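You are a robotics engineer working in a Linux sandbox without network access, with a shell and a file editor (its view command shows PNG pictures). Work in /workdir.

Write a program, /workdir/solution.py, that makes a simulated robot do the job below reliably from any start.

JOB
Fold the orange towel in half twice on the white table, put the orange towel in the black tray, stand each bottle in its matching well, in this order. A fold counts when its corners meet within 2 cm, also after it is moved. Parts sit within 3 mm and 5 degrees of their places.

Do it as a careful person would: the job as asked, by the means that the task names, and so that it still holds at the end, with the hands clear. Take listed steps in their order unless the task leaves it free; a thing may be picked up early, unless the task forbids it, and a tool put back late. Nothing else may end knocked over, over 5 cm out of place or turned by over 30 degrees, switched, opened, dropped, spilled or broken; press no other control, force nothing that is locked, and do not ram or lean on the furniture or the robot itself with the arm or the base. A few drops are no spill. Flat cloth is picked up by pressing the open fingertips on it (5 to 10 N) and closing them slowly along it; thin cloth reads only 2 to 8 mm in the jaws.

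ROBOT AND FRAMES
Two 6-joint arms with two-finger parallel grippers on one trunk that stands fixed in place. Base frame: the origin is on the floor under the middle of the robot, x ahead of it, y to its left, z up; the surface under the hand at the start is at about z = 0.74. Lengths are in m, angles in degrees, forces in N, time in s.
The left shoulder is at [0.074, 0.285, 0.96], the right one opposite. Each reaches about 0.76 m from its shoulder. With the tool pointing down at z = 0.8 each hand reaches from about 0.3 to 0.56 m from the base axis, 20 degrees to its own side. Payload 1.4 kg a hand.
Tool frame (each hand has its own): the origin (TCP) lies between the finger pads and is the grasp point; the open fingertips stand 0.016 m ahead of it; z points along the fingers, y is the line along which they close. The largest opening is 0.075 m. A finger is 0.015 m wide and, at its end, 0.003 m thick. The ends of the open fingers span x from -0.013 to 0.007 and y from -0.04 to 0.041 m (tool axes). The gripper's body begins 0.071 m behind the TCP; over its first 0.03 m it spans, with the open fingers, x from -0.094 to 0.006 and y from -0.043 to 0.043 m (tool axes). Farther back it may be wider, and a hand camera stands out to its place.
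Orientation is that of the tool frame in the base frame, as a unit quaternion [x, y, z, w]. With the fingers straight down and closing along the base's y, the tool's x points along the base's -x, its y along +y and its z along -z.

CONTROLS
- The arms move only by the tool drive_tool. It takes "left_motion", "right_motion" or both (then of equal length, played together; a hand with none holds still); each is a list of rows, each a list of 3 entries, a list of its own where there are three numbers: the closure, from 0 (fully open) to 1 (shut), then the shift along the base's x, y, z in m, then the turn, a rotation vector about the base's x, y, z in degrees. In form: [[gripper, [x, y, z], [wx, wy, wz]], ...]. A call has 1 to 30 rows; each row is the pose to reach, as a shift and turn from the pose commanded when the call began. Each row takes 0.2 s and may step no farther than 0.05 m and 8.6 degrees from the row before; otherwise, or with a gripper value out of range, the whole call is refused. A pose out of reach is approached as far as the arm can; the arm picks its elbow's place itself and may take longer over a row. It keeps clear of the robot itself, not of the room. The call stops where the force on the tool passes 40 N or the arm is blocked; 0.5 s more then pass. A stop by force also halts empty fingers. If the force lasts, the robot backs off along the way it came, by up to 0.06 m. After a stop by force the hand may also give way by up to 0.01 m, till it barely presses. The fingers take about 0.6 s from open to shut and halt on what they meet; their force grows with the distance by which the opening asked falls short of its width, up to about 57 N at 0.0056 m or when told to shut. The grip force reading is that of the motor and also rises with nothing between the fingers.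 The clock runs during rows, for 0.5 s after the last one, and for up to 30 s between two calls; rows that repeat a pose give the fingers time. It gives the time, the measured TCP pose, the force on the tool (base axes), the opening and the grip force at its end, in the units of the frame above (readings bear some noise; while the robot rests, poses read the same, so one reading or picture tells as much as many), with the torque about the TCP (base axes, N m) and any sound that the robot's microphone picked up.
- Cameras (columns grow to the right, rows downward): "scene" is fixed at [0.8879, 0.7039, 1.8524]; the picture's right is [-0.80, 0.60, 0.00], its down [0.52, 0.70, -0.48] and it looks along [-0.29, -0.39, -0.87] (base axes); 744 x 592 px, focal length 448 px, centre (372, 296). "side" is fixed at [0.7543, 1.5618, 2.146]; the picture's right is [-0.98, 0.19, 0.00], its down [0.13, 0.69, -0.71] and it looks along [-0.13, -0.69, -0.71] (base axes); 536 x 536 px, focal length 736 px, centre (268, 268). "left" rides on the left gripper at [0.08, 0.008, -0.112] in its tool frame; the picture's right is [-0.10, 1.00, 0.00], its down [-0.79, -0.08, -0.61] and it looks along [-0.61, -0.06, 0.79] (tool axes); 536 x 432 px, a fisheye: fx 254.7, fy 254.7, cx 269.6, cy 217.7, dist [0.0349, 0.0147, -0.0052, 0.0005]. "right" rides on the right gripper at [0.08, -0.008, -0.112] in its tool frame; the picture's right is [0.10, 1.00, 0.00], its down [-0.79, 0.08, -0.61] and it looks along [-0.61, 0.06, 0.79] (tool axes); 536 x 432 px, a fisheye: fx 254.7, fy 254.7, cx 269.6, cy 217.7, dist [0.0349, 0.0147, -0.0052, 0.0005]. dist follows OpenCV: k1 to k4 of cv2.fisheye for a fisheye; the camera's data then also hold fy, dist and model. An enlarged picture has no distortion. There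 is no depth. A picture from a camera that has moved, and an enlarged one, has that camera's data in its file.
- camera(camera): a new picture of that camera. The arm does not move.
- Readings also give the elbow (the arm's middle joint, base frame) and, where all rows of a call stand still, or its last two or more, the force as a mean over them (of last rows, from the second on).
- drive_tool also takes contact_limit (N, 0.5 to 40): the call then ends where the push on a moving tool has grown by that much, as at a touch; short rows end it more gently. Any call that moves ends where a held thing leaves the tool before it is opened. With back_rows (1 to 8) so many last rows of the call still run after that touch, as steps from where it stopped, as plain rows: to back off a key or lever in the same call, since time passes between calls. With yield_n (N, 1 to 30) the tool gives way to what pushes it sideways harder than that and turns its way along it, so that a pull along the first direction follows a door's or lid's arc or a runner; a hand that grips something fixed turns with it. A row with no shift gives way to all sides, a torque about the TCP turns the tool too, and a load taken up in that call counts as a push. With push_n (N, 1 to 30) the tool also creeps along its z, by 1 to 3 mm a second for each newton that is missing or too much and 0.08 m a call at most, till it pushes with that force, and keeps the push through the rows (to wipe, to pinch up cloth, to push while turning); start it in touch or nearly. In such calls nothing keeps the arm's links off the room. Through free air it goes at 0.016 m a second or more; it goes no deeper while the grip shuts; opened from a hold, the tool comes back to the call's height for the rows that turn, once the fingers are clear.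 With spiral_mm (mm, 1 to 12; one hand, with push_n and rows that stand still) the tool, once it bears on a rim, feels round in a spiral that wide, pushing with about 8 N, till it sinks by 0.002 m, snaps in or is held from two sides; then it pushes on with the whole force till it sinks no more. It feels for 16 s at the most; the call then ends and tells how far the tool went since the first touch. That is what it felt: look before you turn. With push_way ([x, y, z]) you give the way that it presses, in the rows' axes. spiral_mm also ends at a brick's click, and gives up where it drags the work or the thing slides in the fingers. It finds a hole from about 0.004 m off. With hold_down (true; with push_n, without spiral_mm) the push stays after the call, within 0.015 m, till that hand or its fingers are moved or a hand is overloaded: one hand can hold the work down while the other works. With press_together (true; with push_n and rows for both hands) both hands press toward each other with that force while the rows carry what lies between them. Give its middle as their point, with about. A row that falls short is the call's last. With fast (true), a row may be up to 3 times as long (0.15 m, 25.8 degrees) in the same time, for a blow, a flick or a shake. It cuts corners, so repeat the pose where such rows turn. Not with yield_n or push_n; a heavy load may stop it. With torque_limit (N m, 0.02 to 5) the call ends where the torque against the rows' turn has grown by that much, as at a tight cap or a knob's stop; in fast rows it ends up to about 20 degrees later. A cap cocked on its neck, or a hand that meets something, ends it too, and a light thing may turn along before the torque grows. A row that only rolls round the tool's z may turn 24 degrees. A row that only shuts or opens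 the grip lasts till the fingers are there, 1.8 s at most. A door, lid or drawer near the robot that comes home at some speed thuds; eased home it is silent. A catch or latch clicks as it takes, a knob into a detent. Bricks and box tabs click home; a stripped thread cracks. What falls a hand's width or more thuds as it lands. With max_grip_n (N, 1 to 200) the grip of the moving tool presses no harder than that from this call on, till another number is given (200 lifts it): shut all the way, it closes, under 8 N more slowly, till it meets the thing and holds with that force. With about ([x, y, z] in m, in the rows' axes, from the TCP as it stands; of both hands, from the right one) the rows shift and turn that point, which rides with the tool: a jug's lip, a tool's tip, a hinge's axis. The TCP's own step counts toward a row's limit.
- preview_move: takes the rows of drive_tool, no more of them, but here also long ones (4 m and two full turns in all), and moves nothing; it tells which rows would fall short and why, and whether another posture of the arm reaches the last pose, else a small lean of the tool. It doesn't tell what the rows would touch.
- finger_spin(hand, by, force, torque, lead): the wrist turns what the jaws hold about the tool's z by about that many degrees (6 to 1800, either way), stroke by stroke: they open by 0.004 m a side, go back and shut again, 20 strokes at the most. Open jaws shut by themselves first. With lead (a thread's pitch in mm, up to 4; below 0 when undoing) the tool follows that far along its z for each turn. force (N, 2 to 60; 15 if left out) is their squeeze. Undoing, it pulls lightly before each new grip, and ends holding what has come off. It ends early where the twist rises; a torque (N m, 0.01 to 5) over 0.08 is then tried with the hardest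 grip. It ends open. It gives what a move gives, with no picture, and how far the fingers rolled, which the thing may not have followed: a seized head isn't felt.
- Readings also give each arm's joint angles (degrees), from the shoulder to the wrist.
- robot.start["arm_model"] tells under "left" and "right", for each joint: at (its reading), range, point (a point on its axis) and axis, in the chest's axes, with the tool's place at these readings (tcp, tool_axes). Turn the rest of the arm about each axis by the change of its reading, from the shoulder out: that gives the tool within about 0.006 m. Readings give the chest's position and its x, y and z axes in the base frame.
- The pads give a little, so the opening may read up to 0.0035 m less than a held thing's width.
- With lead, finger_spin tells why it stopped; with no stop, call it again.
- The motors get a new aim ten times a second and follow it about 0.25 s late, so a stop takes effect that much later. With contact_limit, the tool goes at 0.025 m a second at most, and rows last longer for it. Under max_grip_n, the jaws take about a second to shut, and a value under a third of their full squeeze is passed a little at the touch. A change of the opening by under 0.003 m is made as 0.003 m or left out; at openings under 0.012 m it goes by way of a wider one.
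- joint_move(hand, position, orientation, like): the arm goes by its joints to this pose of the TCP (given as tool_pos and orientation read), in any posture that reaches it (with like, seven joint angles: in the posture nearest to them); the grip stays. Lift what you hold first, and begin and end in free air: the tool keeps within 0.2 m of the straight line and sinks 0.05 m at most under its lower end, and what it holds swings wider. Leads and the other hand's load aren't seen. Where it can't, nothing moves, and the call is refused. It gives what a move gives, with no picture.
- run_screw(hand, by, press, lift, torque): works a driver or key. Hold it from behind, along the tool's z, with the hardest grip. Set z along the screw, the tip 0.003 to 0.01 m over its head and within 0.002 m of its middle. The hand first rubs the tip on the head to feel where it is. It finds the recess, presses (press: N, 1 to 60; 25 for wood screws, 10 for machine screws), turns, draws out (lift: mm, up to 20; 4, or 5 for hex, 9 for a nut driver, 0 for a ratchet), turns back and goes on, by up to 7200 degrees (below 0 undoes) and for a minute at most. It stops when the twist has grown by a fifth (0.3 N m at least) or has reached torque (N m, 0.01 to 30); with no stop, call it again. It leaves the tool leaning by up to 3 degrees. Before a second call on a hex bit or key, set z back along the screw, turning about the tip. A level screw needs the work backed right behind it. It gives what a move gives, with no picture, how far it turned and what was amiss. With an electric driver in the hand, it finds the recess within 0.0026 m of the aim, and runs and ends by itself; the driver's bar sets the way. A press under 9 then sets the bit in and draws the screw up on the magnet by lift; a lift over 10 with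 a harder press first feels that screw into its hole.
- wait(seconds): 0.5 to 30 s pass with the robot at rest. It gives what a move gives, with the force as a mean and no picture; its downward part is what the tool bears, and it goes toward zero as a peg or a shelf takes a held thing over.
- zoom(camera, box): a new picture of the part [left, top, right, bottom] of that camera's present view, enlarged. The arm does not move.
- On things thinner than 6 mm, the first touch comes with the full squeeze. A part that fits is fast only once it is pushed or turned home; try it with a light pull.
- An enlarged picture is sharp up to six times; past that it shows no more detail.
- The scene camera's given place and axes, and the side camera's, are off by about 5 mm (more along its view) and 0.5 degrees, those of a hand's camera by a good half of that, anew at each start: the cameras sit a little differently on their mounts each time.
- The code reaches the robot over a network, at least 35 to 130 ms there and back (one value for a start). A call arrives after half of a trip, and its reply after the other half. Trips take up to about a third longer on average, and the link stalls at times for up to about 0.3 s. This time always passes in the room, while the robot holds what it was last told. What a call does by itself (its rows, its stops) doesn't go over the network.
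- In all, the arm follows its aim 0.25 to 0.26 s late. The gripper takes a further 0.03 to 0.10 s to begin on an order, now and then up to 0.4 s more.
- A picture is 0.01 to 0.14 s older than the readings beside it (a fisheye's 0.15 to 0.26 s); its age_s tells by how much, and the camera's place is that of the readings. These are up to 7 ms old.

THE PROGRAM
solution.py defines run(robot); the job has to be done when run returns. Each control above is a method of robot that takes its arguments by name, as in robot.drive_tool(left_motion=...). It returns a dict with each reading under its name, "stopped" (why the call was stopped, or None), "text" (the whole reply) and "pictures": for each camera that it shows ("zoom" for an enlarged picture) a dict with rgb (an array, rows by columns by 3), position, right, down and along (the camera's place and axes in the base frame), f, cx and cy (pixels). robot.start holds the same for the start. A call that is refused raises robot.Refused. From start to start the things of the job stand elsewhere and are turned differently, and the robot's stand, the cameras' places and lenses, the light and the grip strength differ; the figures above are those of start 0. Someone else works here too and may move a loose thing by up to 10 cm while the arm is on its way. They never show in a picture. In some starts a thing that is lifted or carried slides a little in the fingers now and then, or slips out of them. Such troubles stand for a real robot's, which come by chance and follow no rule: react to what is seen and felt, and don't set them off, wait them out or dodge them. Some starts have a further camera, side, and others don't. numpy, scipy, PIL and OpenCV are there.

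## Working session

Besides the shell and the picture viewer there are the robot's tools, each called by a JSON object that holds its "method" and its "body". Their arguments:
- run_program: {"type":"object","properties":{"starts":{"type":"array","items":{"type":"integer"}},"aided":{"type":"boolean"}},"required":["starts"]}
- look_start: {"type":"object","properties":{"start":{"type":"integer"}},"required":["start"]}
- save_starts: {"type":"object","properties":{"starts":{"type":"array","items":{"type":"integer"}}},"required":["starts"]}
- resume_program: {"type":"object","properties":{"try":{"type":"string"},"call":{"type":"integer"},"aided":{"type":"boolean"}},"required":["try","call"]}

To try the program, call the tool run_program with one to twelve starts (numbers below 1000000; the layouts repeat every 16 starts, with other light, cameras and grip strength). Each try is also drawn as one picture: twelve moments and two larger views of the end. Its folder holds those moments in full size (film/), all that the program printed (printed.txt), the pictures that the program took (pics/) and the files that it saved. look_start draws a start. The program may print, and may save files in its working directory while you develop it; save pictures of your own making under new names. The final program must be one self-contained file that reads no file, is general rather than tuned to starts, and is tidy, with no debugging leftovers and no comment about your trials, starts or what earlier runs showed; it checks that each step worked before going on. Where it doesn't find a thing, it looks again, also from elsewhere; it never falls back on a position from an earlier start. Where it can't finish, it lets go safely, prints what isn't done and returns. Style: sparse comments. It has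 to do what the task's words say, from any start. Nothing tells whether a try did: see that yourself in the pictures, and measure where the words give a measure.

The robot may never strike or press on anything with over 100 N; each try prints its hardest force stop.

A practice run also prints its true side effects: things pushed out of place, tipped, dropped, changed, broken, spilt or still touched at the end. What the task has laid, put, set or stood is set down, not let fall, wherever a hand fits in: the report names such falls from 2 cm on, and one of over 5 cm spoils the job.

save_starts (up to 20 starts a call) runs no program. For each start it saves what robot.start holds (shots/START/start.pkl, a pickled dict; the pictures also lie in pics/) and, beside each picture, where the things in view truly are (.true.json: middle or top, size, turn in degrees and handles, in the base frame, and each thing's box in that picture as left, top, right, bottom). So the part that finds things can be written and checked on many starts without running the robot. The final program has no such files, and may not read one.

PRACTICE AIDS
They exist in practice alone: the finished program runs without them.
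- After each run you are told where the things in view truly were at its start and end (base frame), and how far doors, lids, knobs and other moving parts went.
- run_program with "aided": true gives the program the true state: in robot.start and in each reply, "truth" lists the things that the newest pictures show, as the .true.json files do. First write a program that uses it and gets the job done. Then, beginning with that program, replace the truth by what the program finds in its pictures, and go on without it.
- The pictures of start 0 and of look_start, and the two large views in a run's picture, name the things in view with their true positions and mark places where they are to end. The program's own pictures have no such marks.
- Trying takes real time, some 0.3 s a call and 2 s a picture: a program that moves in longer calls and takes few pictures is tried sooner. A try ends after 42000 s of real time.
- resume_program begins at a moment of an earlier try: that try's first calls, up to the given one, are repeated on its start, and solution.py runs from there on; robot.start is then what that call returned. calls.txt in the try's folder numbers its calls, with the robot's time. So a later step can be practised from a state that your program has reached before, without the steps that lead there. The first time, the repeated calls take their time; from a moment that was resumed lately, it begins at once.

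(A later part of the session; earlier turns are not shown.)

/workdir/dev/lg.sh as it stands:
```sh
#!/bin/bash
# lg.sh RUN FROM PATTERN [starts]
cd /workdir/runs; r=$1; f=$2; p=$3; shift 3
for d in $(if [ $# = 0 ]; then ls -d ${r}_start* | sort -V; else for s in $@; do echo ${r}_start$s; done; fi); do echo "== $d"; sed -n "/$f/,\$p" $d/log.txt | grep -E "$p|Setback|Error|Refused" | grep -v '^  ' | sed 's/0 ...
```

```bash
cd /workdir; W=125 dev/lg.sh 038 'stage fold1' 'relay|snap|call|edge|stage|crash'
```

```text
== 038_start0
[59 p13] stage fold1
[59 p13] relay
[91 p19] snap (245 70 831) (-40 12 284) (243 398 799) (-25 16 316)
[98 p22] snap (384 43 743) (87 42 39) (327 395 745) (167 20 30)
[101 p23] snap (384 43 743) (70 48 10) (327 395 745) (176 26 39)
[142 p31] snap (234 99 770) (-19 -20 333) (269 445 809) (-43 -38 308)
[148 p33] edge .3595 81.0949
[160 p38] snap (292 104 745) (0 4 13) (359 456 743) (7 -11 16)
[163 p39] snap (303 96 743) (-11 -1 7) (355 451 743) (6 -15 6)
[164 p39] stage fold2
[171 p42] snap (303 96 743) (-11 -1 7) (355 451 743) (6 -15 6)
[188 p46] snap (301 100 743) (-13 0 7) (348 432 766) (4 14 4)
[195 p49] snap (301 81 743) (-14 -4 8) (342 213 765) (-39 -127 23)
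[197 p49] stage stow
[204 p52] snap (301 81 743) (-14 -4 8) (297 101 755) (48 117 4)
[218 p55] snap (341 109 947) (10 14 3) (314 280 751) (32 29 7)
[221 p56] snap (300 -245 747) (-11 -11 2) (331 95 743) (-22 -17 1)
[227 p58] snap (292 -242 747) (-14 -9 8) (331 95 743) (-23 -17 1)
== 038_start1
[53 p11] stage fold1
[53 p11] relay
[85 p17] snap (264 65 820) (-46 18 283) (200 386 793) (11 23 316)
[92 p20] snap (368 51 743) (115 35 26) (319 400 748) (168 15 25)
[95 p21] snap (368 51 743) (113 86 5) (567 427 743) (-248 -27 5)
[136 p29] snap (291 71 817) (-70 17 284) (264 416 810) (-58 -12 309)
[143 p31] snap (294 65 820) (-72 24 282) (262 418 807) (-55 -13 311)
[149 p33] edge .3693 87.0976
[161 p38] snap (334 72 743) (4 14 13) (351 429 744) (-2 -8 26)
[164 p39] snap (334 72 743) (12 9 6) (351 429 743) (0 -1 16)
[165 p39] stage fold2
[172 p42] snap (334 72 743) (12 9 6) (351 429 743) (0 -1 16)
[184 p45] snap (335 77 743) (12 9 6) (352 433 751) (-4 -2 13)
[191 p48] snap ALL 33 (334 70 743) ((7 7 6) (7 -14 15) (5 19 17))
[193 p48] stage stow
[200 p51] snap ALL 30 (335 71 743) ((6 -12 3) (6 6 6) (4 18 17))
[219 p55] crash Traceback (most recent call last):
<run_path>.Setback: the hand did not get down to the table
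== 038_start2
[184 p36] stage fold1
[222 p43] snap (177 191 771) (36 -10 333) (241 536 793) (-36 -32 316)
[228 p45] edge .3672 79.2377
[231 p46] snap (163 196 771) (51 -14 331) (221 539 791) (-16 -34 318)
[237 p48] edge .3698 79.6634
[240 p49] snap (163 197 770) (51 -14 331) (223 539 791) (-19 -34 318)
[246 p51] edge .3689 8.0770
[246 p51] crash Traceback (most recent call last):
<run_path>.Setback: the towel did not lie down straight
== 038_start3
[72 p14] stage fold1
[72 p14] relay
[114 p22] snap (216 89 793) (11 4 321) (248 441 788) (-3 -20 321)
[121 p25] snap (320 96 744) (178 -8 33) (346 450 743) (176 -23 27)
[124 p26] snap (320 96 744) (174 -11 7) (346 450 743) (160 -24 6)
[165 p34] snap (275 106 778) (-41 -7 330) (314 451 808) (-74 -23 300)
[174 p37] snap (190 118 778) (44 -19 329) (302 453 808) (-59 -24 300)
[183 p40] snap (190 116 776) (42 -17 331) (286 455 805) (-44 -27 302)
[189 p42] crash Traceback (most recent call last):
<run_path>.Setback: the towel did not lie down straight
== 038_start4
[118 p22] stage fold1
[118 p22] relay
[140 p26] crash Traceback (most recent call last):
<run_path>.Setback: the fingers did not catch the towel
== 038_start7
[95 p20] stage fold1
[95 p20] relay
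[132 p27] snap (239 112 803) (-4 18 294) (206 458 789) (15 -2 318)
[139 p30] snap (356 112 743) (143 20 20) (331 468 744) (167 -6 28)
[142 p31] snap (356 112 743) (137 2 6) (331 468 744) (142 -1 5)
[178 p38] snap (286 139 779) (-56 -3 323) (269 486 792) (-36 -18 319)
[184 p40] edge .3519 86.7571
[196 p45] snap (307 143 743) (8 5 12) (338 497 743) (6 -8 10)
[199 p46] snap (306 143 743) (11 3 13) (338 497 743) (4 -8 7)
[200 p46] stage fold2
[207 p49] snap (306 143 743) (11 3 13) (338 497 743) (4 -8 7)
[219 p52] snap (307 145 743) (12 4 11) (338 500 750) (3 -6 4)
[226 p55] snap (308 137 743) (0 -3 25) (321 382 746) (-11 -243 6)
[228 p55] stage stow
[235 p58] snap (307 137 743) (3 -4 18) (321 382 746) (-9 -242 6)
[235 p58] crash Traceback (most recent call last):
<run_path>.Setback: the fold came out crooked
== 038_start8
[75 p15] stage fold1
[75 p15] relay
[116 p23] snap (220 201 770) (5 -14 325) (205 554 791) (9 -39 321)
[123 p26] snap (327 203 746) (170 -14 18) (343 557 743) (148 -35 31)
[126 p27] snap (327 203 746) (216 -19 25) (343 557 743) (199 -21 25)
[165 p35] snap (229 194 766) (-3 -3 333) (249 545 795) (-28 -33 313)
[171 p37] edge .3660 82.1330
[183 p42] snap (312 199 743) (-1 6 15) (347 555 743) (5 -11 6)
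[186 p43] snap (309 199 743) (-7 10 11) (350 556 743) (-7 -13 5)
[187 p43] stage fold2
[194 p46] snap (309 199 743) (-7 10 11) (350 556 743) (-7 -13 5)
[211 p50] snap (306 205 743) (-7 10 10) (351 556 743) (-7 -4 11)
[218 p53] snap (307 202 743) (-1 -4 32) (317 485 745) (-18 -275 7)
[220 p53] stage stow
[224 p55] snap (307 202 743) (1 -6 20) (317 485 745) (-18 -274 7)
[224 p55] crash Traceback (most recent call last):
<run_path>.Setback: the fold came out crooked
== 038_start12
[186 p33] stage fold1
[223 p40] snap (248 132 792) (7 6 312) (264 486 793) (-15 -21 317)
[229 p42] edge .3643 9.7364
[241 p47] snap (398 127 743) (4 0 11) (379 482 746) (8 -9 10)
[244 p48] snap (398 126 743) (11 3 6) (379 482 743) (3 -8 6)
[245 p48] stage fold2
[252 p51] snap (398 126 743) (11 3 6) (379 482 743) (3 -8 6)
[269 p55] snap (398 132 743) (11 3 8) (371 474 768) (7 6 1)
[276 p58] snap ALL 18 (397 126 743) ((11 2 4) (4 -12 35) (-1 5 36))
[278 p58] stage stow
[285 p61] snap ALL 24 (397 126 743) ((11 3 5) (1 -15 18) (-2 9 34))
[290 p62] crash Traceback (most recent call last):
<run_path>.Setback: the towel is not where it was
```

```bash
cd /workdir && ls src dev && wc -l src/*.py && cat dev/mk.sh
```

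```text
dev:
b.sh
base.py
batch.sh
crop.py
dbg.py
dbg2.py
e1.py
e10.py
e11.py
e12.py
e13.py
e14.py
e15.py
e16.py
e2.py
e3.py
e4.py
e5.py
e6.py
e7.py
e8.py
e9.py
last.sh
lg.sh
mk.sh
mont.py
off.py
p.py
pulls.py
r.sh
s_hang.py
s_level.py
s_rep.py
s_rub.py
s_var.py
see.py
starts
t6.sh
t_cam.py
t_kin.py
t_top.py
tip.py
top.py
truths.py

src:
a_geometry.py
b_view.py
c_things.py
d_arm.py
e_cloth.py
f_towel.py
h_run.py
   78 src/a_geometry.py
  119 src/b_view.py
  176 src/c_things.py
  245 src/d_arm.py
  168 src/e_cloth.py
  274 src/f_towel.py
   34 src/h_run.py
 1094 total
#!/bin/bash
# mk.sh [stage] : dev build (with dev/s_STAGE.py as entry) ; mk.sh final : the program without logging
cd /workdir
if [ "$1" = final ]; then
  cat src/[a-h]_*.py | grep -v '^ *LOG(' > solution.py
else
  cat src/[a-h]_*.py dev/dbg2.py > solution.py
  [ -n "$1" ] && cat dev/s_$1.py >> solution.py
fi
python3 -m py_compile solution.py && rm -rf __pycache__ && wc -l solution.py
```

```bash
cd /workdir && cat src/a_geometry.py src/b_view.py
```

```text
"""Folds a towel twice, lays it in the tray and stands the bottles in their wells."""
import itertools
import math
from collections import namedtuple

import cv2
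import numpy as np
from scipy.spatial.transform import Rotation as Rot

TABLE = 0.74
MAX_OPEN = 0.075
UP = np.array([0.0, 0.0, 1.0])
DOWN_POSE = np.diag([-1.0, 1.0, -1.0])
TIPS = np.array([0.0, 0.0, 0.016])
FINGER = np.array([[0.004, 0, 0.016], [0.004, 0.003, 0.016], [-0.003, 0, 0.016], [0.006, 0.025, -0.05],
                   [0.006, 0.025, -0.065], [0.006, 0, -0.065], [-0.07, 0, -0.065]])


class Setback(Exception):
    """A step did not work out and has to be begun anew."""


def unit(v):
    v = np.asarray(v, float)
    return v / (np.linalg.norm(v, axis=-1, keepdims=True) + 1e-12)


def dist(a, b):
    return float(np.linalg.norm(np.asarray(a, float) - np.asarray(b, float)))


def at(xy, z):
    xy = np.asarray(xy, float)[..., :2]
    return np.concatenate([xy, np.broadcast_to(z, xy.shape[:-1])[..., None]], -1)


def heading(v):
    return math.degrees(math.atan2(v[1], v[0]))


def way(deg):
    return np.stack([np.cos(np.radians(deg)), np.sin(np.radians(deg))], -1)


def wrap(deg, period=360.0):
    return (deg + period / 2) % period - period / 2


def turn(axis, deg):
    return cv2.Rodrigues(unit(axis) * math.radians(deg))[0]


def angle(r0, r1):
    return math.degrees(math.acos(np.clip((np.trace(r0.T @ r1) - 1) / 2, -1, 1)))


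def lattice(low, high, cell):
    return np.stack(np.meshgrid(*(np.arange(a, b, cell) for a, b in zip(low, high))), -1)


def ramp(x, zero, one):
    return np.clip((x - zero) / (one - zero), 0, 1)


def tool_rot(yaw, tilt=0.0):
    """Fingers down, leaning by tilt towards yaw, closing level and across yaw."""
    return turn(UP, yaw) @ turn([0, 1, 0], -tilt) @ DOWN_POSE


def leaning(toward, deg):
    """Swings fingers that point down by deg towards a heading."""
    return turn(at(way(toward - 90), 0), deg)


def closure(width):
    return float(np.clip(1 - width / MAX_OPEN, 0, 1))


HUES = {'orange': (19, 11), 'red': (358, 12), 'yellow': (44, 13), 'green': (130, 40), 'blue': (220, 30)}


def balance(rgb):
    """Colour of white in a picture, from its brighter, pale pixels."""
    p = rgb.reshape(-1, 3)[::5].astype(float)
    top = p.max(1)
    p = p[(p.min(1) > 0.55 * top) & (top < 250)]
    level = p.mean(1)
    return np.median(p[level >= np.percentile(level, 60)], 0)


class View:
    """A picture with its camera."""

    def __init__(self, pic, white):
        self.pos = np.array(pic['position'], float)
        self.rot = Rot.from_matrix(np.array([pic['right'], pic['down'], pic['along']], float).T).as_matrix()
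        self.f, self.c = float(pic['f']), np.array([pic['cx'], pic['cy']], float) - 0.5
        self.k = np.array(pic['dist'], float) if pic.get('model') == 'fisheye' else None
        self.rgb = cv2.GaussianBlur((pic['rgb'] / white).astype(np.float32), (0, 0), 0.7 if self.k is not None else 1.2)
        self.hsv = cv2.cvtColor(self.rgb, cv2.COLOR_RGB2HSV)
        rows, cols = self.rgb.shape[:2]
        self.clear = np.zeros((rows, cols), np.uint8)
        self.clear[2:-2, 2:-2] = 1
        if self.k is not None:
            self.clear[np.linalg.norm(lattice((0, 0), (cols, rows), 1) - self.c, axis=-1) > 1.08 * self.f] = 0

    def _bent(self, t):
        k = self.k
        return t * (1 + t * t * (k[0] + t * t * (k[1] + t * t * (k[2] + t * t * k[3]))))

    def project(self, points):
        p = (np.asarray(points, float) - self.pos) @ self.rot
        if self.k is None:
            return self.c + self.f * p[..., :2] / np.maximum(p[..., 2:], 1e-2)
        r = np.hypot(p[..., :1], p[..., 1:2]) + 1e-12
        return self.c + self.f * p[..., :2] / r * self._bent(np.minimum(np.arctan2(r, p[..., 2:]), 1.7))

    def hide(self, points, rim=0.02):
        """Marks the hull of these points as covered."""
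        hull = cv2.convexHull(self.project(points).round().astype(np.int32))
        cv2.fillConvexPoly(self.clear, hull, 0)
        cv2.polylines(self.clear, [hull], True, 0, max(1, int(2 * rim * self.f)))

    def pick(self, image, pixels):
        u = np.asarray(pixels, np.float32)
        flat = u.reshape(-1, u.shape[-2], 2)
        out = cv2.remap(image.astype(np.float32), flat[..., 0], flat[..., 1], cv2.INTER_LINEAR)
        return out.reshape(u.shape[:-1] + image.shape[2:])

    def sample(self, image, points):
        return self.pick(image, self.project(points))

    def tint(self, name):
        """How well each pixel matches a colour, from 0 to 1."""
        hue, colour, light = np.moveaxis(self.hsv, -1, 0)
        if name == 'black':
            return ramp(light, 0.42, 0.28) * ramp(colour * light, 0.16, 0.1)
        if name == 'white':
            return ramp(light, 0.3, 0.45) * ramp(colour, 0.36, 0.24)
        middle, span = HUES[name]
        return ramp(np.abs(wrap(hue - middle)), span + 2, span - 2) * ramp(colour, 0.34, 0.5) * ramp(light, 0.08, 0.16)

    def match(self, parts, places):
        """Score of a pattern at each place; a part is (weight, image, points as seen from the place)."""
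        score = 0.0
        for weight, image, points in parts:
            u = self.project(places[..., None, :] + points)
            seen = self.pick(self.clear, u)
            score = score + weight * (self.pick(image, u) * seen).sum(-1) / np.maximum(seen.sum(-1), 0.7 * seen.shape[-1])
        return score

    def fit(self, outline, spread):
        """Parameters that lay a model's lines on the picture's edges, and the share that found an edge.

        outline(parameters) lists (points, sign): the left of the line is brighter (1), darker (-1) or just other (0).
        """
        spread = np.asarray(spread, float)
        logs = np.log(self.rgb + 0.08)
        draws = np.random.default_rng(0).standard_normal((900, len(spread)))

        def trace(z):
            lines = [(self.project(points), sign) for points, sign in outline(z * spread)]
            return (np.concatenate([(u[1:] + u[:-1]) / 2 for u, _ in lines]),
                    np.concatenate([unit(np.diff(u, axis=0)) @ [[0, -1], [1, 0]] for u, _ in lines]),
                    np.concatenate([[sign] * (len(u) - 1) for u, sign in lines]))

        z, width = np.zeros(len(spread)), 1.2
        pixel = max(1.0, self.f / 450)
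        for _ in range(2):
            u, normal, sign = trace(z)
            slope = np.stack([((trace(z + 0.05 * e)[0] - u) * normal).sum(1) / 0.05 for e in np.eye(len(z))]) / pixel
            seen = self.pick(self.clear, u) > 0.99
            if seen.sum() < 10:
                return z * spread, 0.0
            u, normal, sign, slope = u[seen], normal[seen], sign[seen], slope[:, seen]
            reach = int(np.clip(2.5 * width * np.linalg.norm(slope, axis=0).max(), 6, 45))
            ticks = np.arange(-reach, reach + 0.1, 0.5)
            line = u[:, None] + pixel * ticks[:, None] * normal[:, None]
            step = pixel * normal[:, None]
            ahead, behind = self.pick(logs, line + step), self.pick(logs, line - step)
            change = np.where(sign[:, None] == 0, np.linalg.norm(ahead - behind, axis=-1),
                              sign[:, None] * (ahead.max(-1) - behind.max(-1)))
            edges = np.maximum(change, 0) / (np.abs(change) + 0.2) * self.pick(self.clear, line)
            mean, scatter = z.copy(), np.eye(len(z)) * width
            for _ in range(7):
                tries = mean + draws @ scatter
                shifts = (tries - z) @ slope
                blur = max(0.4, 0.3 * shifts.std(0).mean())
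                soft = (edges[:, None] * np.exp(-0.5 * ((ticks[:, None] - ticks) / blur) ** 2)).max(-1)
                found = soft[np.arange(len(u)), np.clip(np.round(2 * (shifts + reach)).astype(int), 0, len(ticks) - 1)]
                best = np.argsort(0.5 * (tries ** 2).sum(1) - 100 * found.mean(1))[:40]
                mean = tries[best].mean(0)
                scatter = 1.3 * np.linalg.cholesky(np.cov(tries[best].T).reshape(len(z), -1) + 1e-6 * np.eye(len(z))).T
            z, width = mean, 0.5
        return z * spread, float((found[best[0]] > 0.25).mean())
```

```bash
cd /workdir && cat src/c_things.py
```

```text
SIZES = {'green': (0.021, 0.09), 'yellow': (0.020, 0.10), 'blue': (0.018, 0.10), 'red': (0.020, 0.11), 'white': (0.021, 0.11)}
CAP_RADIUS, CAP_HEIGHT, NECK = 0.0127, 0.022, 0.034
TRAY_HALF, RIM, TRAY_FLOOR = np.array([0.14, 0.155]), 0.03, 0.004
WELL_PITCH, WELL_ROW, BAY = 0.0536, 0.119, -0.033
SIDE = 0.357


def hide_hand(view, pos, rot, width):
    for side in (1, -1):
        view.hide(pos + ((FINGER + [0, width / 2, 0]) * [1, side, 1]) @ rot.T, 0.03)
    view.hide(pos + np.array([[0.006, y, z] for y in (-0.055, 0.055) for z in (-0.058, -0.08, -0.11, -0.14)]) @ rot.T)


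def box_rim(half, count=6):
    ends = half * np.array([[1, 1], [-1, 1], [-1, -1], [1, -1], [1, 1]])
    return np.concatenate([np.linspace(a, b, count, endpoint=False) for a, b in zip(ends, ends[1:])])


class Tray:
    """The tray: its middle at the height of the rim, its turn and the colours of its wells."""

    def __init__(self, middle, yaw, colours=None):
        self.middle, self.rot, self.colours, self.lean = middle, turn(UP, yaw), colours, np.zeros(3)

    @classmethod
    def find(cls, view, colours=None):
        """Finds the whole tray in a picture; its lean tells how far the camera is out of true."""
        black = view.tint('black')
        rings = cv2.GaussianBlur(1 - black, (0, 0), 2)
        wells = np.array([[(i - 2) * WELL_PITCH + x, WELL_ROW + y, 0] for i in range(5) for x, y in 0.022 * way(np.arange(0, 360, 90))])
        best = (0.0, None, None)
        for yaw, rise in itertools.product(range(-15, 16, 5), (-0.03, 0, 0.03)):
            rot, places = turn(UP, yaw), at(lattice((0.18, -0.36), (0.64, 0.16), 0.009), TABLE + RIM + rise)
            score = view.match([(1, black, at(box_rim(TRAY_HALF - 0.008), 0) @ rot.T), (0.7, rings, wells @ rot.T),
                                (-1, black, at(box_rim(TRAY_HALF + 0.016), -RIM / 2) @ rot.T)], places)
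            best = max(best, (score.max(), places.reshape(-1, 3)[score.argmax()], yaw), key=lambda b: b[0])
        if best[0] < 0.6:
            return None
        tray = cls(best[1], best[2], colours)
        for spread in (0.02, 0.015, 0.008):
            tray.refine(view, tray.sides(view), spread, 0.04)
        if colours is None:
            circles = [tray.circle(i, 0.023, 0, np.arange(0, 360, 15)) for i in range(5)]
            tints = {name: view.sample(view.tint(name), circles).mean(1) for name in SIZES}
            tray.colours = max(itertools.permutations(SIZES), key=lambda order: sum(tints[n][i] for i, n in enumerate(order)))
            if min(tints[n][i] for i, n in enumerate(tray.colours)) < 0.2:
                return None
        if tray.refine(view, tray.sides(view) + tray.rings(), 0.004, 0.02) < 0.7:
            return None
        tray.lean = np.cross(tray.rot[:, 2], UP)
        level = cv2.Rodrigues(tray.lean)[0]
        tray.middle, tray.rot = view.pos + level @ (tray.middle - view.pos), level @ tray.rot
        return tray

    def place(self, x, y, z=0.0):
        return self.middle + self.rot @ [x, y, z]

    def well(self, colour):
        return self.place((self.colours.index(colour) - 2) * WELL_PITCH, WELL_ROW)

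    def circle(self, i, radius, z, angles):
        return self.place((i - 2) * WELL_PITCH, WELL_ROW) + at(radius * way(angles), z) @ self.rot.T

    def rings(self, colours=SIZES):
        angles, lines = np.linspace(0, 360, 25), []
        for name in colours:
            i, radius = self.colours.index(name), SIZES[name][0]
            lines += [(self.circle(i, radius + 0.0053, 0, angles), 1), (self.circle(i, radius + 0.001, -0.002, -angles), 1)]
        return lines

    def sides(self, view):
        ends = box_rim(TRAY_HALF, 1)
        eye = (view.pos - self.middle) @ self.rot[:, :2]
        return [(self.middle + at(np.linspace(a, b, 25)[1:-1], -RIM * ((eye - a) @ (a + b) > 0)) @ self.rot.T, -1)
                for a, b in zip(ends, np.roll(ends, -1, 0))]

    def refine(self, view, lines, spread, lean):
        """Fits some of the tray's lines to the picture and gives the share of them that was found."""
        pivot = np.concatenate([points for points, _ in lines]).mean(0)
        moved = lambda p, x: (p - pivot) @ cv2.Rodrigues(x[3:])[0].T + pivot + x[:3]
        x, found = view.fit(lambda x: [(moved(p, x), sign) for p, sign in lines], [spread] * 3 + [lean, lean, max(lean, 0.02)])
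        if found > 0.5:
            self.middle, self.rot = moved(self.middle, x), cv2.Rodrigues(x[3:])[0] @ self.rot
        return found

    def gap(self, points):
        """Level distance of points from the tray, below zero within it."""
        return (np.abs((at(points, 0) - self.middle) @ self.rot[:, :2]) - TRAY_HALF).max(-1)


class Bottle:
    """A bottle: the middle of its foot and the way from there to its cap."""

    def __init__(self, colour, foot=None, axis=UP):
        self.colour, self.foot, self.axis = colour, foot, axis
        self.radius, self.height = SIZES[colour]

    @property
    def upright(self):
        return self.axis[2] > 0.9

    def point(self, height):
        return self.foot + self.axis * height

    @staticmethod
    def around(view, foot, axis, radius, heights, angles):
        """Points round the axis, angles counting from the side that faces the camera."""
        rel = view.pos - foot
        front = unit(rel - (rel @ axis)[..., None] * axis)[..., None, :]
        heights, angles = (a.reshape(-1, 1) for a in np.broadcast_arrays(np.array(heights), np.radians(angles)))
        return heights * axis + radius * (np.cos(angles) * front + np.sin(angles) * np.cross(axis, front))

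    def hull(self, view):
        angles = np.arange(0, 360, 30)
        return self.foot + np.concatenate([self.around(view, self.foot, self.axis, r, z, angles) for r, z in
                                           ((self.radius, 0), (self.radius, self.height - NECK), (CAP_RADIUS, self.height))])

    def outline(self, view, foot, axis, sunk=0.0):
        rel = view.pos - foot
        away = np.linalg.norm(np.cross(rel, axis))
        body, cap = (math.degrees(math.acos(min(0.9, r / away))) for r in (self.radius, CAP_RADIUS))
        r, top, neck, span = self.radius, self.height, self.height - CAP_HEIGHT, np.linspace
        shaft = span(sunk + 0.003, top - NECK - 0.002, 9)
        lines = [(r, shaft, body, 0), (r, shaft, -body, 0), (r, top - NECK, span(-body, body, 7), 0),
                 (CAP_RADIUS, span(neck, top, 6), cap, -1), (CAP_RADIUS, span(top, neck, 6), -cap, -1),
                 (CAP_RADIUS, top, span(cap, 360 - cap if rel @ axis > top else -cap, 11), -1),
                 (CAP_RADIUS, neck, span(-cap, cap, 9), -1)]
        if not sunk:
            lines.append((r, 0, span(-body, body if rel @ axis > 0 else body - 360, 13), 0))
        return [(foot + self.around(view, foot, axis, *line[:3]), line[3]) for line in lines]

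    def score(self, view, feet, axis):
        """How much the picture looks like this bottle with its foot at each of these places."""
        black, tint = view.tint('black'), view.tint(self.colour)
        ring = lambda *args: self.around(view, feet, axis, *args)
        shaft, top = np.linspace(0.008, self.height - NECK, 4)[:, None], self.height
        parts = [(1, tint, ring(self.radius, shaft, [-45, 0, 45])),
                 (1, black, ring(CAP_RADIUS * 0.7, [[top - 0.014], [top - 0.003]], [-80, 0, 80])),
                 (-0.8, black, ring(CAP_RADIUS * 1.6, [top - 0.012, top - 0.012, top + 0.008, top + 0.008], [90, -90, 150, -150]))]
        if self.colour == 'white':
            return view.match(parts, feet) - 0.1
        return view.match(parts + [(-0.5, tint, ring(self.radius * 1.4, shaft, [-90, 90]))], feet)

    def search(self, view, places, axes=(UP,)):
        """The best match among these places, and its score."""
        best = (-1.0, None)
        for axis in axes:
            feet = places.reshape(-1, 3) + UP * self.radius * (1 - axis[2]) - at(axis, 0) * self.height / 2
            score = self.score(view, feet, axis)
            best = max(best, (score.max(), Bottle(self.colour, feet[score.argmax()], axis)), key=lambda b: b[0])
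        return best

    def refine(self, view, spread=0.005, lean=0.02, sunk=0.0):
        """Fits the outline to the picture and gives the share of it that was found."""
        across = unit(np.cross(self.axis, view.pos - self.foot))
        middle = self.point(self.height / 2)

        def pose(x):
            axis = unit(self.axis + x[3] * across + x[4] * np.cross(self.axis, across))
            return middle + x[:3] - axis * self.height / 2, axis

        x, found = view.fit(lambda x: self.outline(view, *pose(x), sunk), [spread, spread, min(spread, 0.005), lean, lean])
        if found > 0.5:
            self.foot, self.axis = pose(x)
        return found

    def gap(self, points):
        """Distance of points from the bottle's surface."""
        rel = points - self.foot
        along = rel @ self.axis
        out = np.linalg.norm(rel - along[..., None] * self.axis, axis=-1)
        gaps = [np.hypot(np.maximum(out - r, 0), np.maximum(np.maximum(along - top, -along), 0)) + np.minimum(np.maximum(out - r, along - top), 0)
                for r, top in ((self.radius, self.height - NECK + 0.004), (CAP_RADIUS, self.height))]
        return np.minimum(*gaps)
```

```bash
cd /workdir && cat src/d_arm.py
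```

```text
class Kinematics:
    """Closed-form reach of one arm, with lengths taken from the arm model."""

    def __init__(self, model, chest):
        p, axes = np.array(model['point']), np.array(model['axis'])
        self.base, self.height = p[0][:2] + chest[:2], p[1][2] + chest[2]
        self.offset = dist(p[1][:2], p[0][:2])
        self.upper, self.fore = dist(p[3], p[1]), dist(p[4], p[3])
        self.kink = model['at'][3] - math.degrees(math.acos(unit(p[3] - p[1]) @ unit(p[4] - p[3])))
        centre = p[6] + axes[6] * ((p[5] - p[6]) @ axes[6])
        self.wrist = dist(centre, p[4])
        self.centre = np.array(model['tool_axes']) @ (centre - np.array(model['tcp']))

    def margin(self, pos, rot):
        """Room left to the nearest limit, in degrees or, for the stretch, millimetres."""
        w = pos + rot @ self.centre
        swing = math.atan2(w[1] - self.base[1], w[0] - self.base[0])
        c, s = math.cos(swing), math.sin(swing)
        x, y, z = (np.array([[c, s, 0], [-s, c, 0], [0, 0, 1]]) @ rot).T
        pitch = math.atan2(z[0], z[2]) % (2 * math.pi)
        out = math.hypot(w[0] - self.base[0], w[1] - self.base[1]) - self.offset - self.wrist * math.sin(pitch)
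        up = w[2] - self.height - self.wrist * math.cos(pitch)
        span = math.hypot(out, up)
        bend = math.acos(max(-1, min(1, (span ** 2 - self.upper ** 2 - self.fore ** 2) / (2 * self.upper * self.fore))))
        shoulder = math.degrees(math.atan2(out, up) - math.atan2(self.fore * math.sin(bend), self.upper + self.fore * math.cos(bend)))
        elbow = math.degrees(bend) + self.kink
        roll = math.atan2(*(v[0] * math.cos(pitch) - v[2] * math.sin(pitch) for v in (y, x)))
        return min(1000 * (self.upper + self.fore - span), 170 - elbow, 88 - abs(math.degrees(pitch) - shoulder - elbow),
                   88 - abs(math.degrees(math.asin(z[1] * 0.999))), 124 - abs(math.degrees(roll)),
                   118 - shoulder, shoulder + 60, 120 - abs(math.degrees(swing)))


def between(a, b, t):
    """A pose between two; the hand turns about the vertical the way that faces away from the robot."""
    first, last = (Rot.from_matrix(pose[1] @ DOWN_POSE).as_euler('YXZ') for pose in (a, b))
    if angle(a[1], b[1]) < 60:
        rot = Rot.from_rotvec(Rot.from_matrix(b[1] @ a[1].T).as_rotvec() * t).as_matrix() @ a[1]
    else:
        rot = Rot.from_euler('YXZ', first + (last - first) * t).as_matrix() @ DOWN_POSE
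    return a[0] + (b[0] - a[0]) * t, rot


class Arm:
    """One arm: keeps the commanded pose, turns paths into rows and looks through the hand's camera."""

    def __init__(self, rig, hand):
        self.rig, self.hand = rig, hand
        start = rig.robot.start
        self.kin = Kinematics(start['arm_model'][hand], np.array(start['chest position']))
        self.white, self.floor = balance(start['pictures'][hand]['rgb']), TABLE
        self.bias, self.offset, self.mount, self.calibrated = np.zeros(3), np.zeros(3), np.zeros(3), 0.85
        self.aim, self.aim_rot, self.grip = self.pos, self.rot, closure(self.width)

    def true(self, pos, rot, sign=1):
        """A pose as read with the joints' offsets taken out or, with sign -1, the other way round."""
        wrist = pos + rot @ self.kin.centre - rot[:, 2] * self.kin.wrist
        fix = cv2.Rodrigues(sign * turn(UP, self.radial(wrist)) @ self.bias)[0]
        return wrist + fix @ (pos - wrist) + sign * self.offset, fix @ rot

    def correct(self, lean=np.zeros(3), offset=np.zeros(3)):
        aim = self.true(self.aim, self.aim_rot, -1)
        self.bias, self.offset = self.bias + lean @ turn(UP, self.radial(self.pos)), self.offset + offset
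        self.aim, self.aim_rot = self.true(*aim)

    def margin(self, pos, rot):
        return self.kin.margin(*self.true(pos, rot, -1))

    @property
    def read(self):
        last = self.rig.last
        return np.array(last[self.hand + '_tool_pos'], float), Rot.from_quat(last[self.hand + '_orientation']).as_matrix()

    @property
    def pos(self):
        return self.true(*self.read)[0]

    @property
    def rot(self):
        return self.true(*self.read)[1]

    @property
    def width(self):
        return float(self.rig.last[self.hand + '_width'])

    @property
    def force(self):
        return np.array(self.rig.last[self.hand + '_contact_force'], float)

    @property
    def tips(self):
        return self.pos + self.rot @ TIPS

    @property
    def lowest(self):
        return self.tips[2] - abs(self.rot[2, 1]) * self.width / 2

    def radial(self, point):
        return heading(point[:2] - self.kin.base)

    def eased(self, point, rot, need=16, about=TIPS):
        """The pose that puts a point of the tool here, leaned no more than the reach asks for."""
        best = (-1e9, None)
        for deg in sorted(range(-30, 80, 2), key=abs):
            lean = leaning(self.radial(point), deg) @ rot
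            pos = point - lean @ about
            best = max(best, (self.margin(pos, lean) - 0.02 * abs(deg), (pos, lean)), key=lambda b: b[0])
            if best[0] > need:
                break
        return best[1]

    def steps(self, path, step=0.04, count=None):
        """Poses one row apart along a path of (position, rotation)."""
        poses, a = [], (self.aim, self.aim_rot)
        for b in path:
            n = count or max(1, math.ceil(dist(a[0], b[0]) / step - 1e-6), math.ceil(angle(a[1], b[1]) / 7.4))
            while True:
                leg = [between(a, b, i / n) for i in range(n + 1)]
                if max(angle(u[1], v[1]) for u, v in zip(leg, leg[1:])) <= 7.5:
                    break
                n += 1
            poses, a = poses + leg[1:], b
        return poses

    def rows(self, poses):
        origin, turned = self.true(self.aim, self.aim_rot, -1)
        return [[self.grip, (pos - origin).tolist(), Rot.from_matrix(rot @ turned.T).as_rotvec(degrees=True).tolist()]
                for pos, rot in (self.true(*pose, -1) for pose in poses)]

    def follow(self, path, step=0.04, **options):
        return self.rig.play({self: self.steps(path, step)}, **options)

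    def shift(self, by, step=0.02, **options):
        return self.follow([(self.aim + by, self.aim_rot)], step, **options)

    def settle(self, pos, within=0.001):
        """Makes up for the give of the joints."""
        for _ in range(3):
            if dist(pos, self.pos) > within:
                self.shift(pos - self.pos)

    def travel(self, pos, rot, width=None):
        """Goes to a pose by way of a height that is clear of all things."""
        if width is not None:
            self.grip = closure(width)
        a, b = (self.aim, self.aim_rot), (pos, rot)
        if dist(a[0][:2], b[0][:2]) > 0.03 or angle(a[1], b[1]) > 25:
            corners = [a] + [(at(p, max(p[2], TABLE + 0.17 + 0.06 * abs(r[2, 0]))), r) for p, r in (a, b)] + [b]
        else:
            corners = [a, b]
        path = []
        for u, v in zip(corners, corners[1:]):
            n = math.ceil(max(dist(u[0], v[0]) / 0.04, angle(u[1], v[1]) / 6.5) - 1e-3)
            path += [self.eased(*between(u, v, (i + 1) / n), 10, np.zeros(3)) for i in range(n)]
        return self.follow(path[:-1] + [b], 0.044)

    def open(self, width, rows=2, **options):
        self.grip = closure(width)
        return self.rig.play({self: [(self.aim, self.aim_rot)] * rows}, **options)

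    def look(self, box=None, rest=True):
        if rest:
            self.rig.wait()
        robot = self.rig.robot
        pic = robot.zoom(camera=self.hand, box=box)['pictures']['zoom'] if box else robot.camera(camera=self.hand)['pictures'][self.hand]
        view, (pos, rot) = View(pic, self.white), self.read
        view.pos, view.rot = self.pos + self.rot @ ((view.pos - pos) @ rot + self.mount), self.rot @ rot.T @ view.rot
        if not box and self.width > 0.055 and self.calibrated < 0.95:
            self.calibrate(view)
        hide_hand(view, self.pos, self.rot, self.width)
        return view

    def overlook(self, points):
        """Looks at these points from where the camera best takes them in."""
        middle, best = points.mean(0), (-1e9, None)
        for back, z, tilt, spin in itertools.product(np.arange(-0.06, 0.31, 0.03), np.arange(0.93, 1.14, 0.025),
                                                     range(0, 46, 5), (0, -30, 30)):
            out = self.radial(middle)
            pos, rot = at(middle[:2] - back * way(out), z), leaning(out, tilt) @ tool_rot(out + spin)
            if pos[0] < 0.2 or self.margin(pos, rot) < 12:
                continue
            rays = unit((points - pos) @ rot - [0.08, 0, -0.112])
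            ahead = np.degrees(np.arctan2(-rays[:, 0], rays[:, 2]))
            seen = ramp(ahead, -10, -4) * ramp(ahead, np.where(np.abs(rays[:, 1]) < 0.17, 48, 32), 26) * (np.abs(rays[:, 1]) < 0.7)
            eye = pos + rot @ [0.08, 0, -0.112] - middle
            score = seen.mean() - 0.003 * math.degrees(math.acos(unit(eye)[2])) - 0.2 * np.linalg.norm(eye) - 0.0003 * abs(spin)
            best = max(best, (score, (pos, rot)), key=lambda b: b[0])
        self.travel(*best[1], MAX_OPEN)
        return self.look()

    def calibrate(self, view):
        """Measures how the camera sits on its mount from the outline of the open fingers."""
        corners = np.array([[-0.0186, 0.0228], [0.0022, 0.0043], [0.0019, 0.0014], [-0.0074, 0.0013], [-0.0327, 0.0062]])
        edge = np.concatenate([np.linspace(a, b, 4, endpoint=False) for a, b in zip(corners, corners[1:])])
        edge, pos, rot = at(edge + [0, self.width / 2], TIPS[2]), self.pos, self.rot
        x, found = view.fit(lambda x: [(pos + (e + at(x, 0)) @ rot.T, 1) for e in (edge[::-1], edge * [1, -1, 1])], [0.003, 0.003])
        if found > self.calibrated:
            self.mount, self.calibrated = self.mount - at(x, 0), found
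            view.pos = view.pos - rot @ at(x, 0)
            LOG('mount', self.hand, 1000 * self.mount, found)

    def park(self):
        side = math.copysign(1, self.kin.base[1])
        self.travel(*self.eased(np.array([0.28, 0.42 * side, 0.98]), tool_rot(20 * side)), MAX_OPEN)


class Rig:
    """Both arms and the latest readings."""

    def __init__(self, robot):
        self.robot, self.last = robot, robot.start
        self.left, self.right = Arm(self, 'left'), Arm(self, 'right')

    def play(self, plans, **options):
        """Runs poses on one or both arms; tells whether they got there."""
        n = max(len(poses) for poses in plans.values())
        for i in range(0, n, 30):
            parts = {arm: (poses + poses[-1:] * n)[i:min(n, i + 30)] for arm, poses in plans.items()}
            self.last = self.robot.drive_tool(**options, **{arm.hand + '_motion': arm.rows(poses) for arm, poses in parts.items()})
            arrived, short = not self.last['stopped'], 'out of reach' in self.last['text']
            for arm, poses in parts.items():
                arm.aim, arm.aim_rot = poses[-1]
                astray = dist(arm.pos, arm.aim) > (0.012 if short else 0.045) or angle(arm.rot, arm.aim_rot) > (3 if short else 12)
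                LOG('call', arm, astray)
                if astray or self.last['stopped']:
                    arm.aim, arm.aim_rot, arrived = arm.pos, arm.rot, False
            if not arrived:
                return False
        return True

    def together(self, paths, step=0.03, **options):
        """Moves both arms through paths of equally many legs, leg by leg in step."""
        plans, start = {arm: [] for arm in paths}, {arm: (arm.aim, arm.aim_rot) for arm in paths}
        for legs in zip(*paths.values()):
            n = max(len(arm.steps([leg], step)) for arm, leg in zip(paths, legs))
            for arm, leg in zip(paths, legs):
                plans[arm] += arm.steps([leg], count=n)
                arm.aim, arm.aim_rot = leg
        for arm in paths:
            arm.aim, arm.aim_rot = start[arm]
        return self.play(plans, **options)

    def wait(self):
        self.last = self.robot.wait(seconds=0.5)
```

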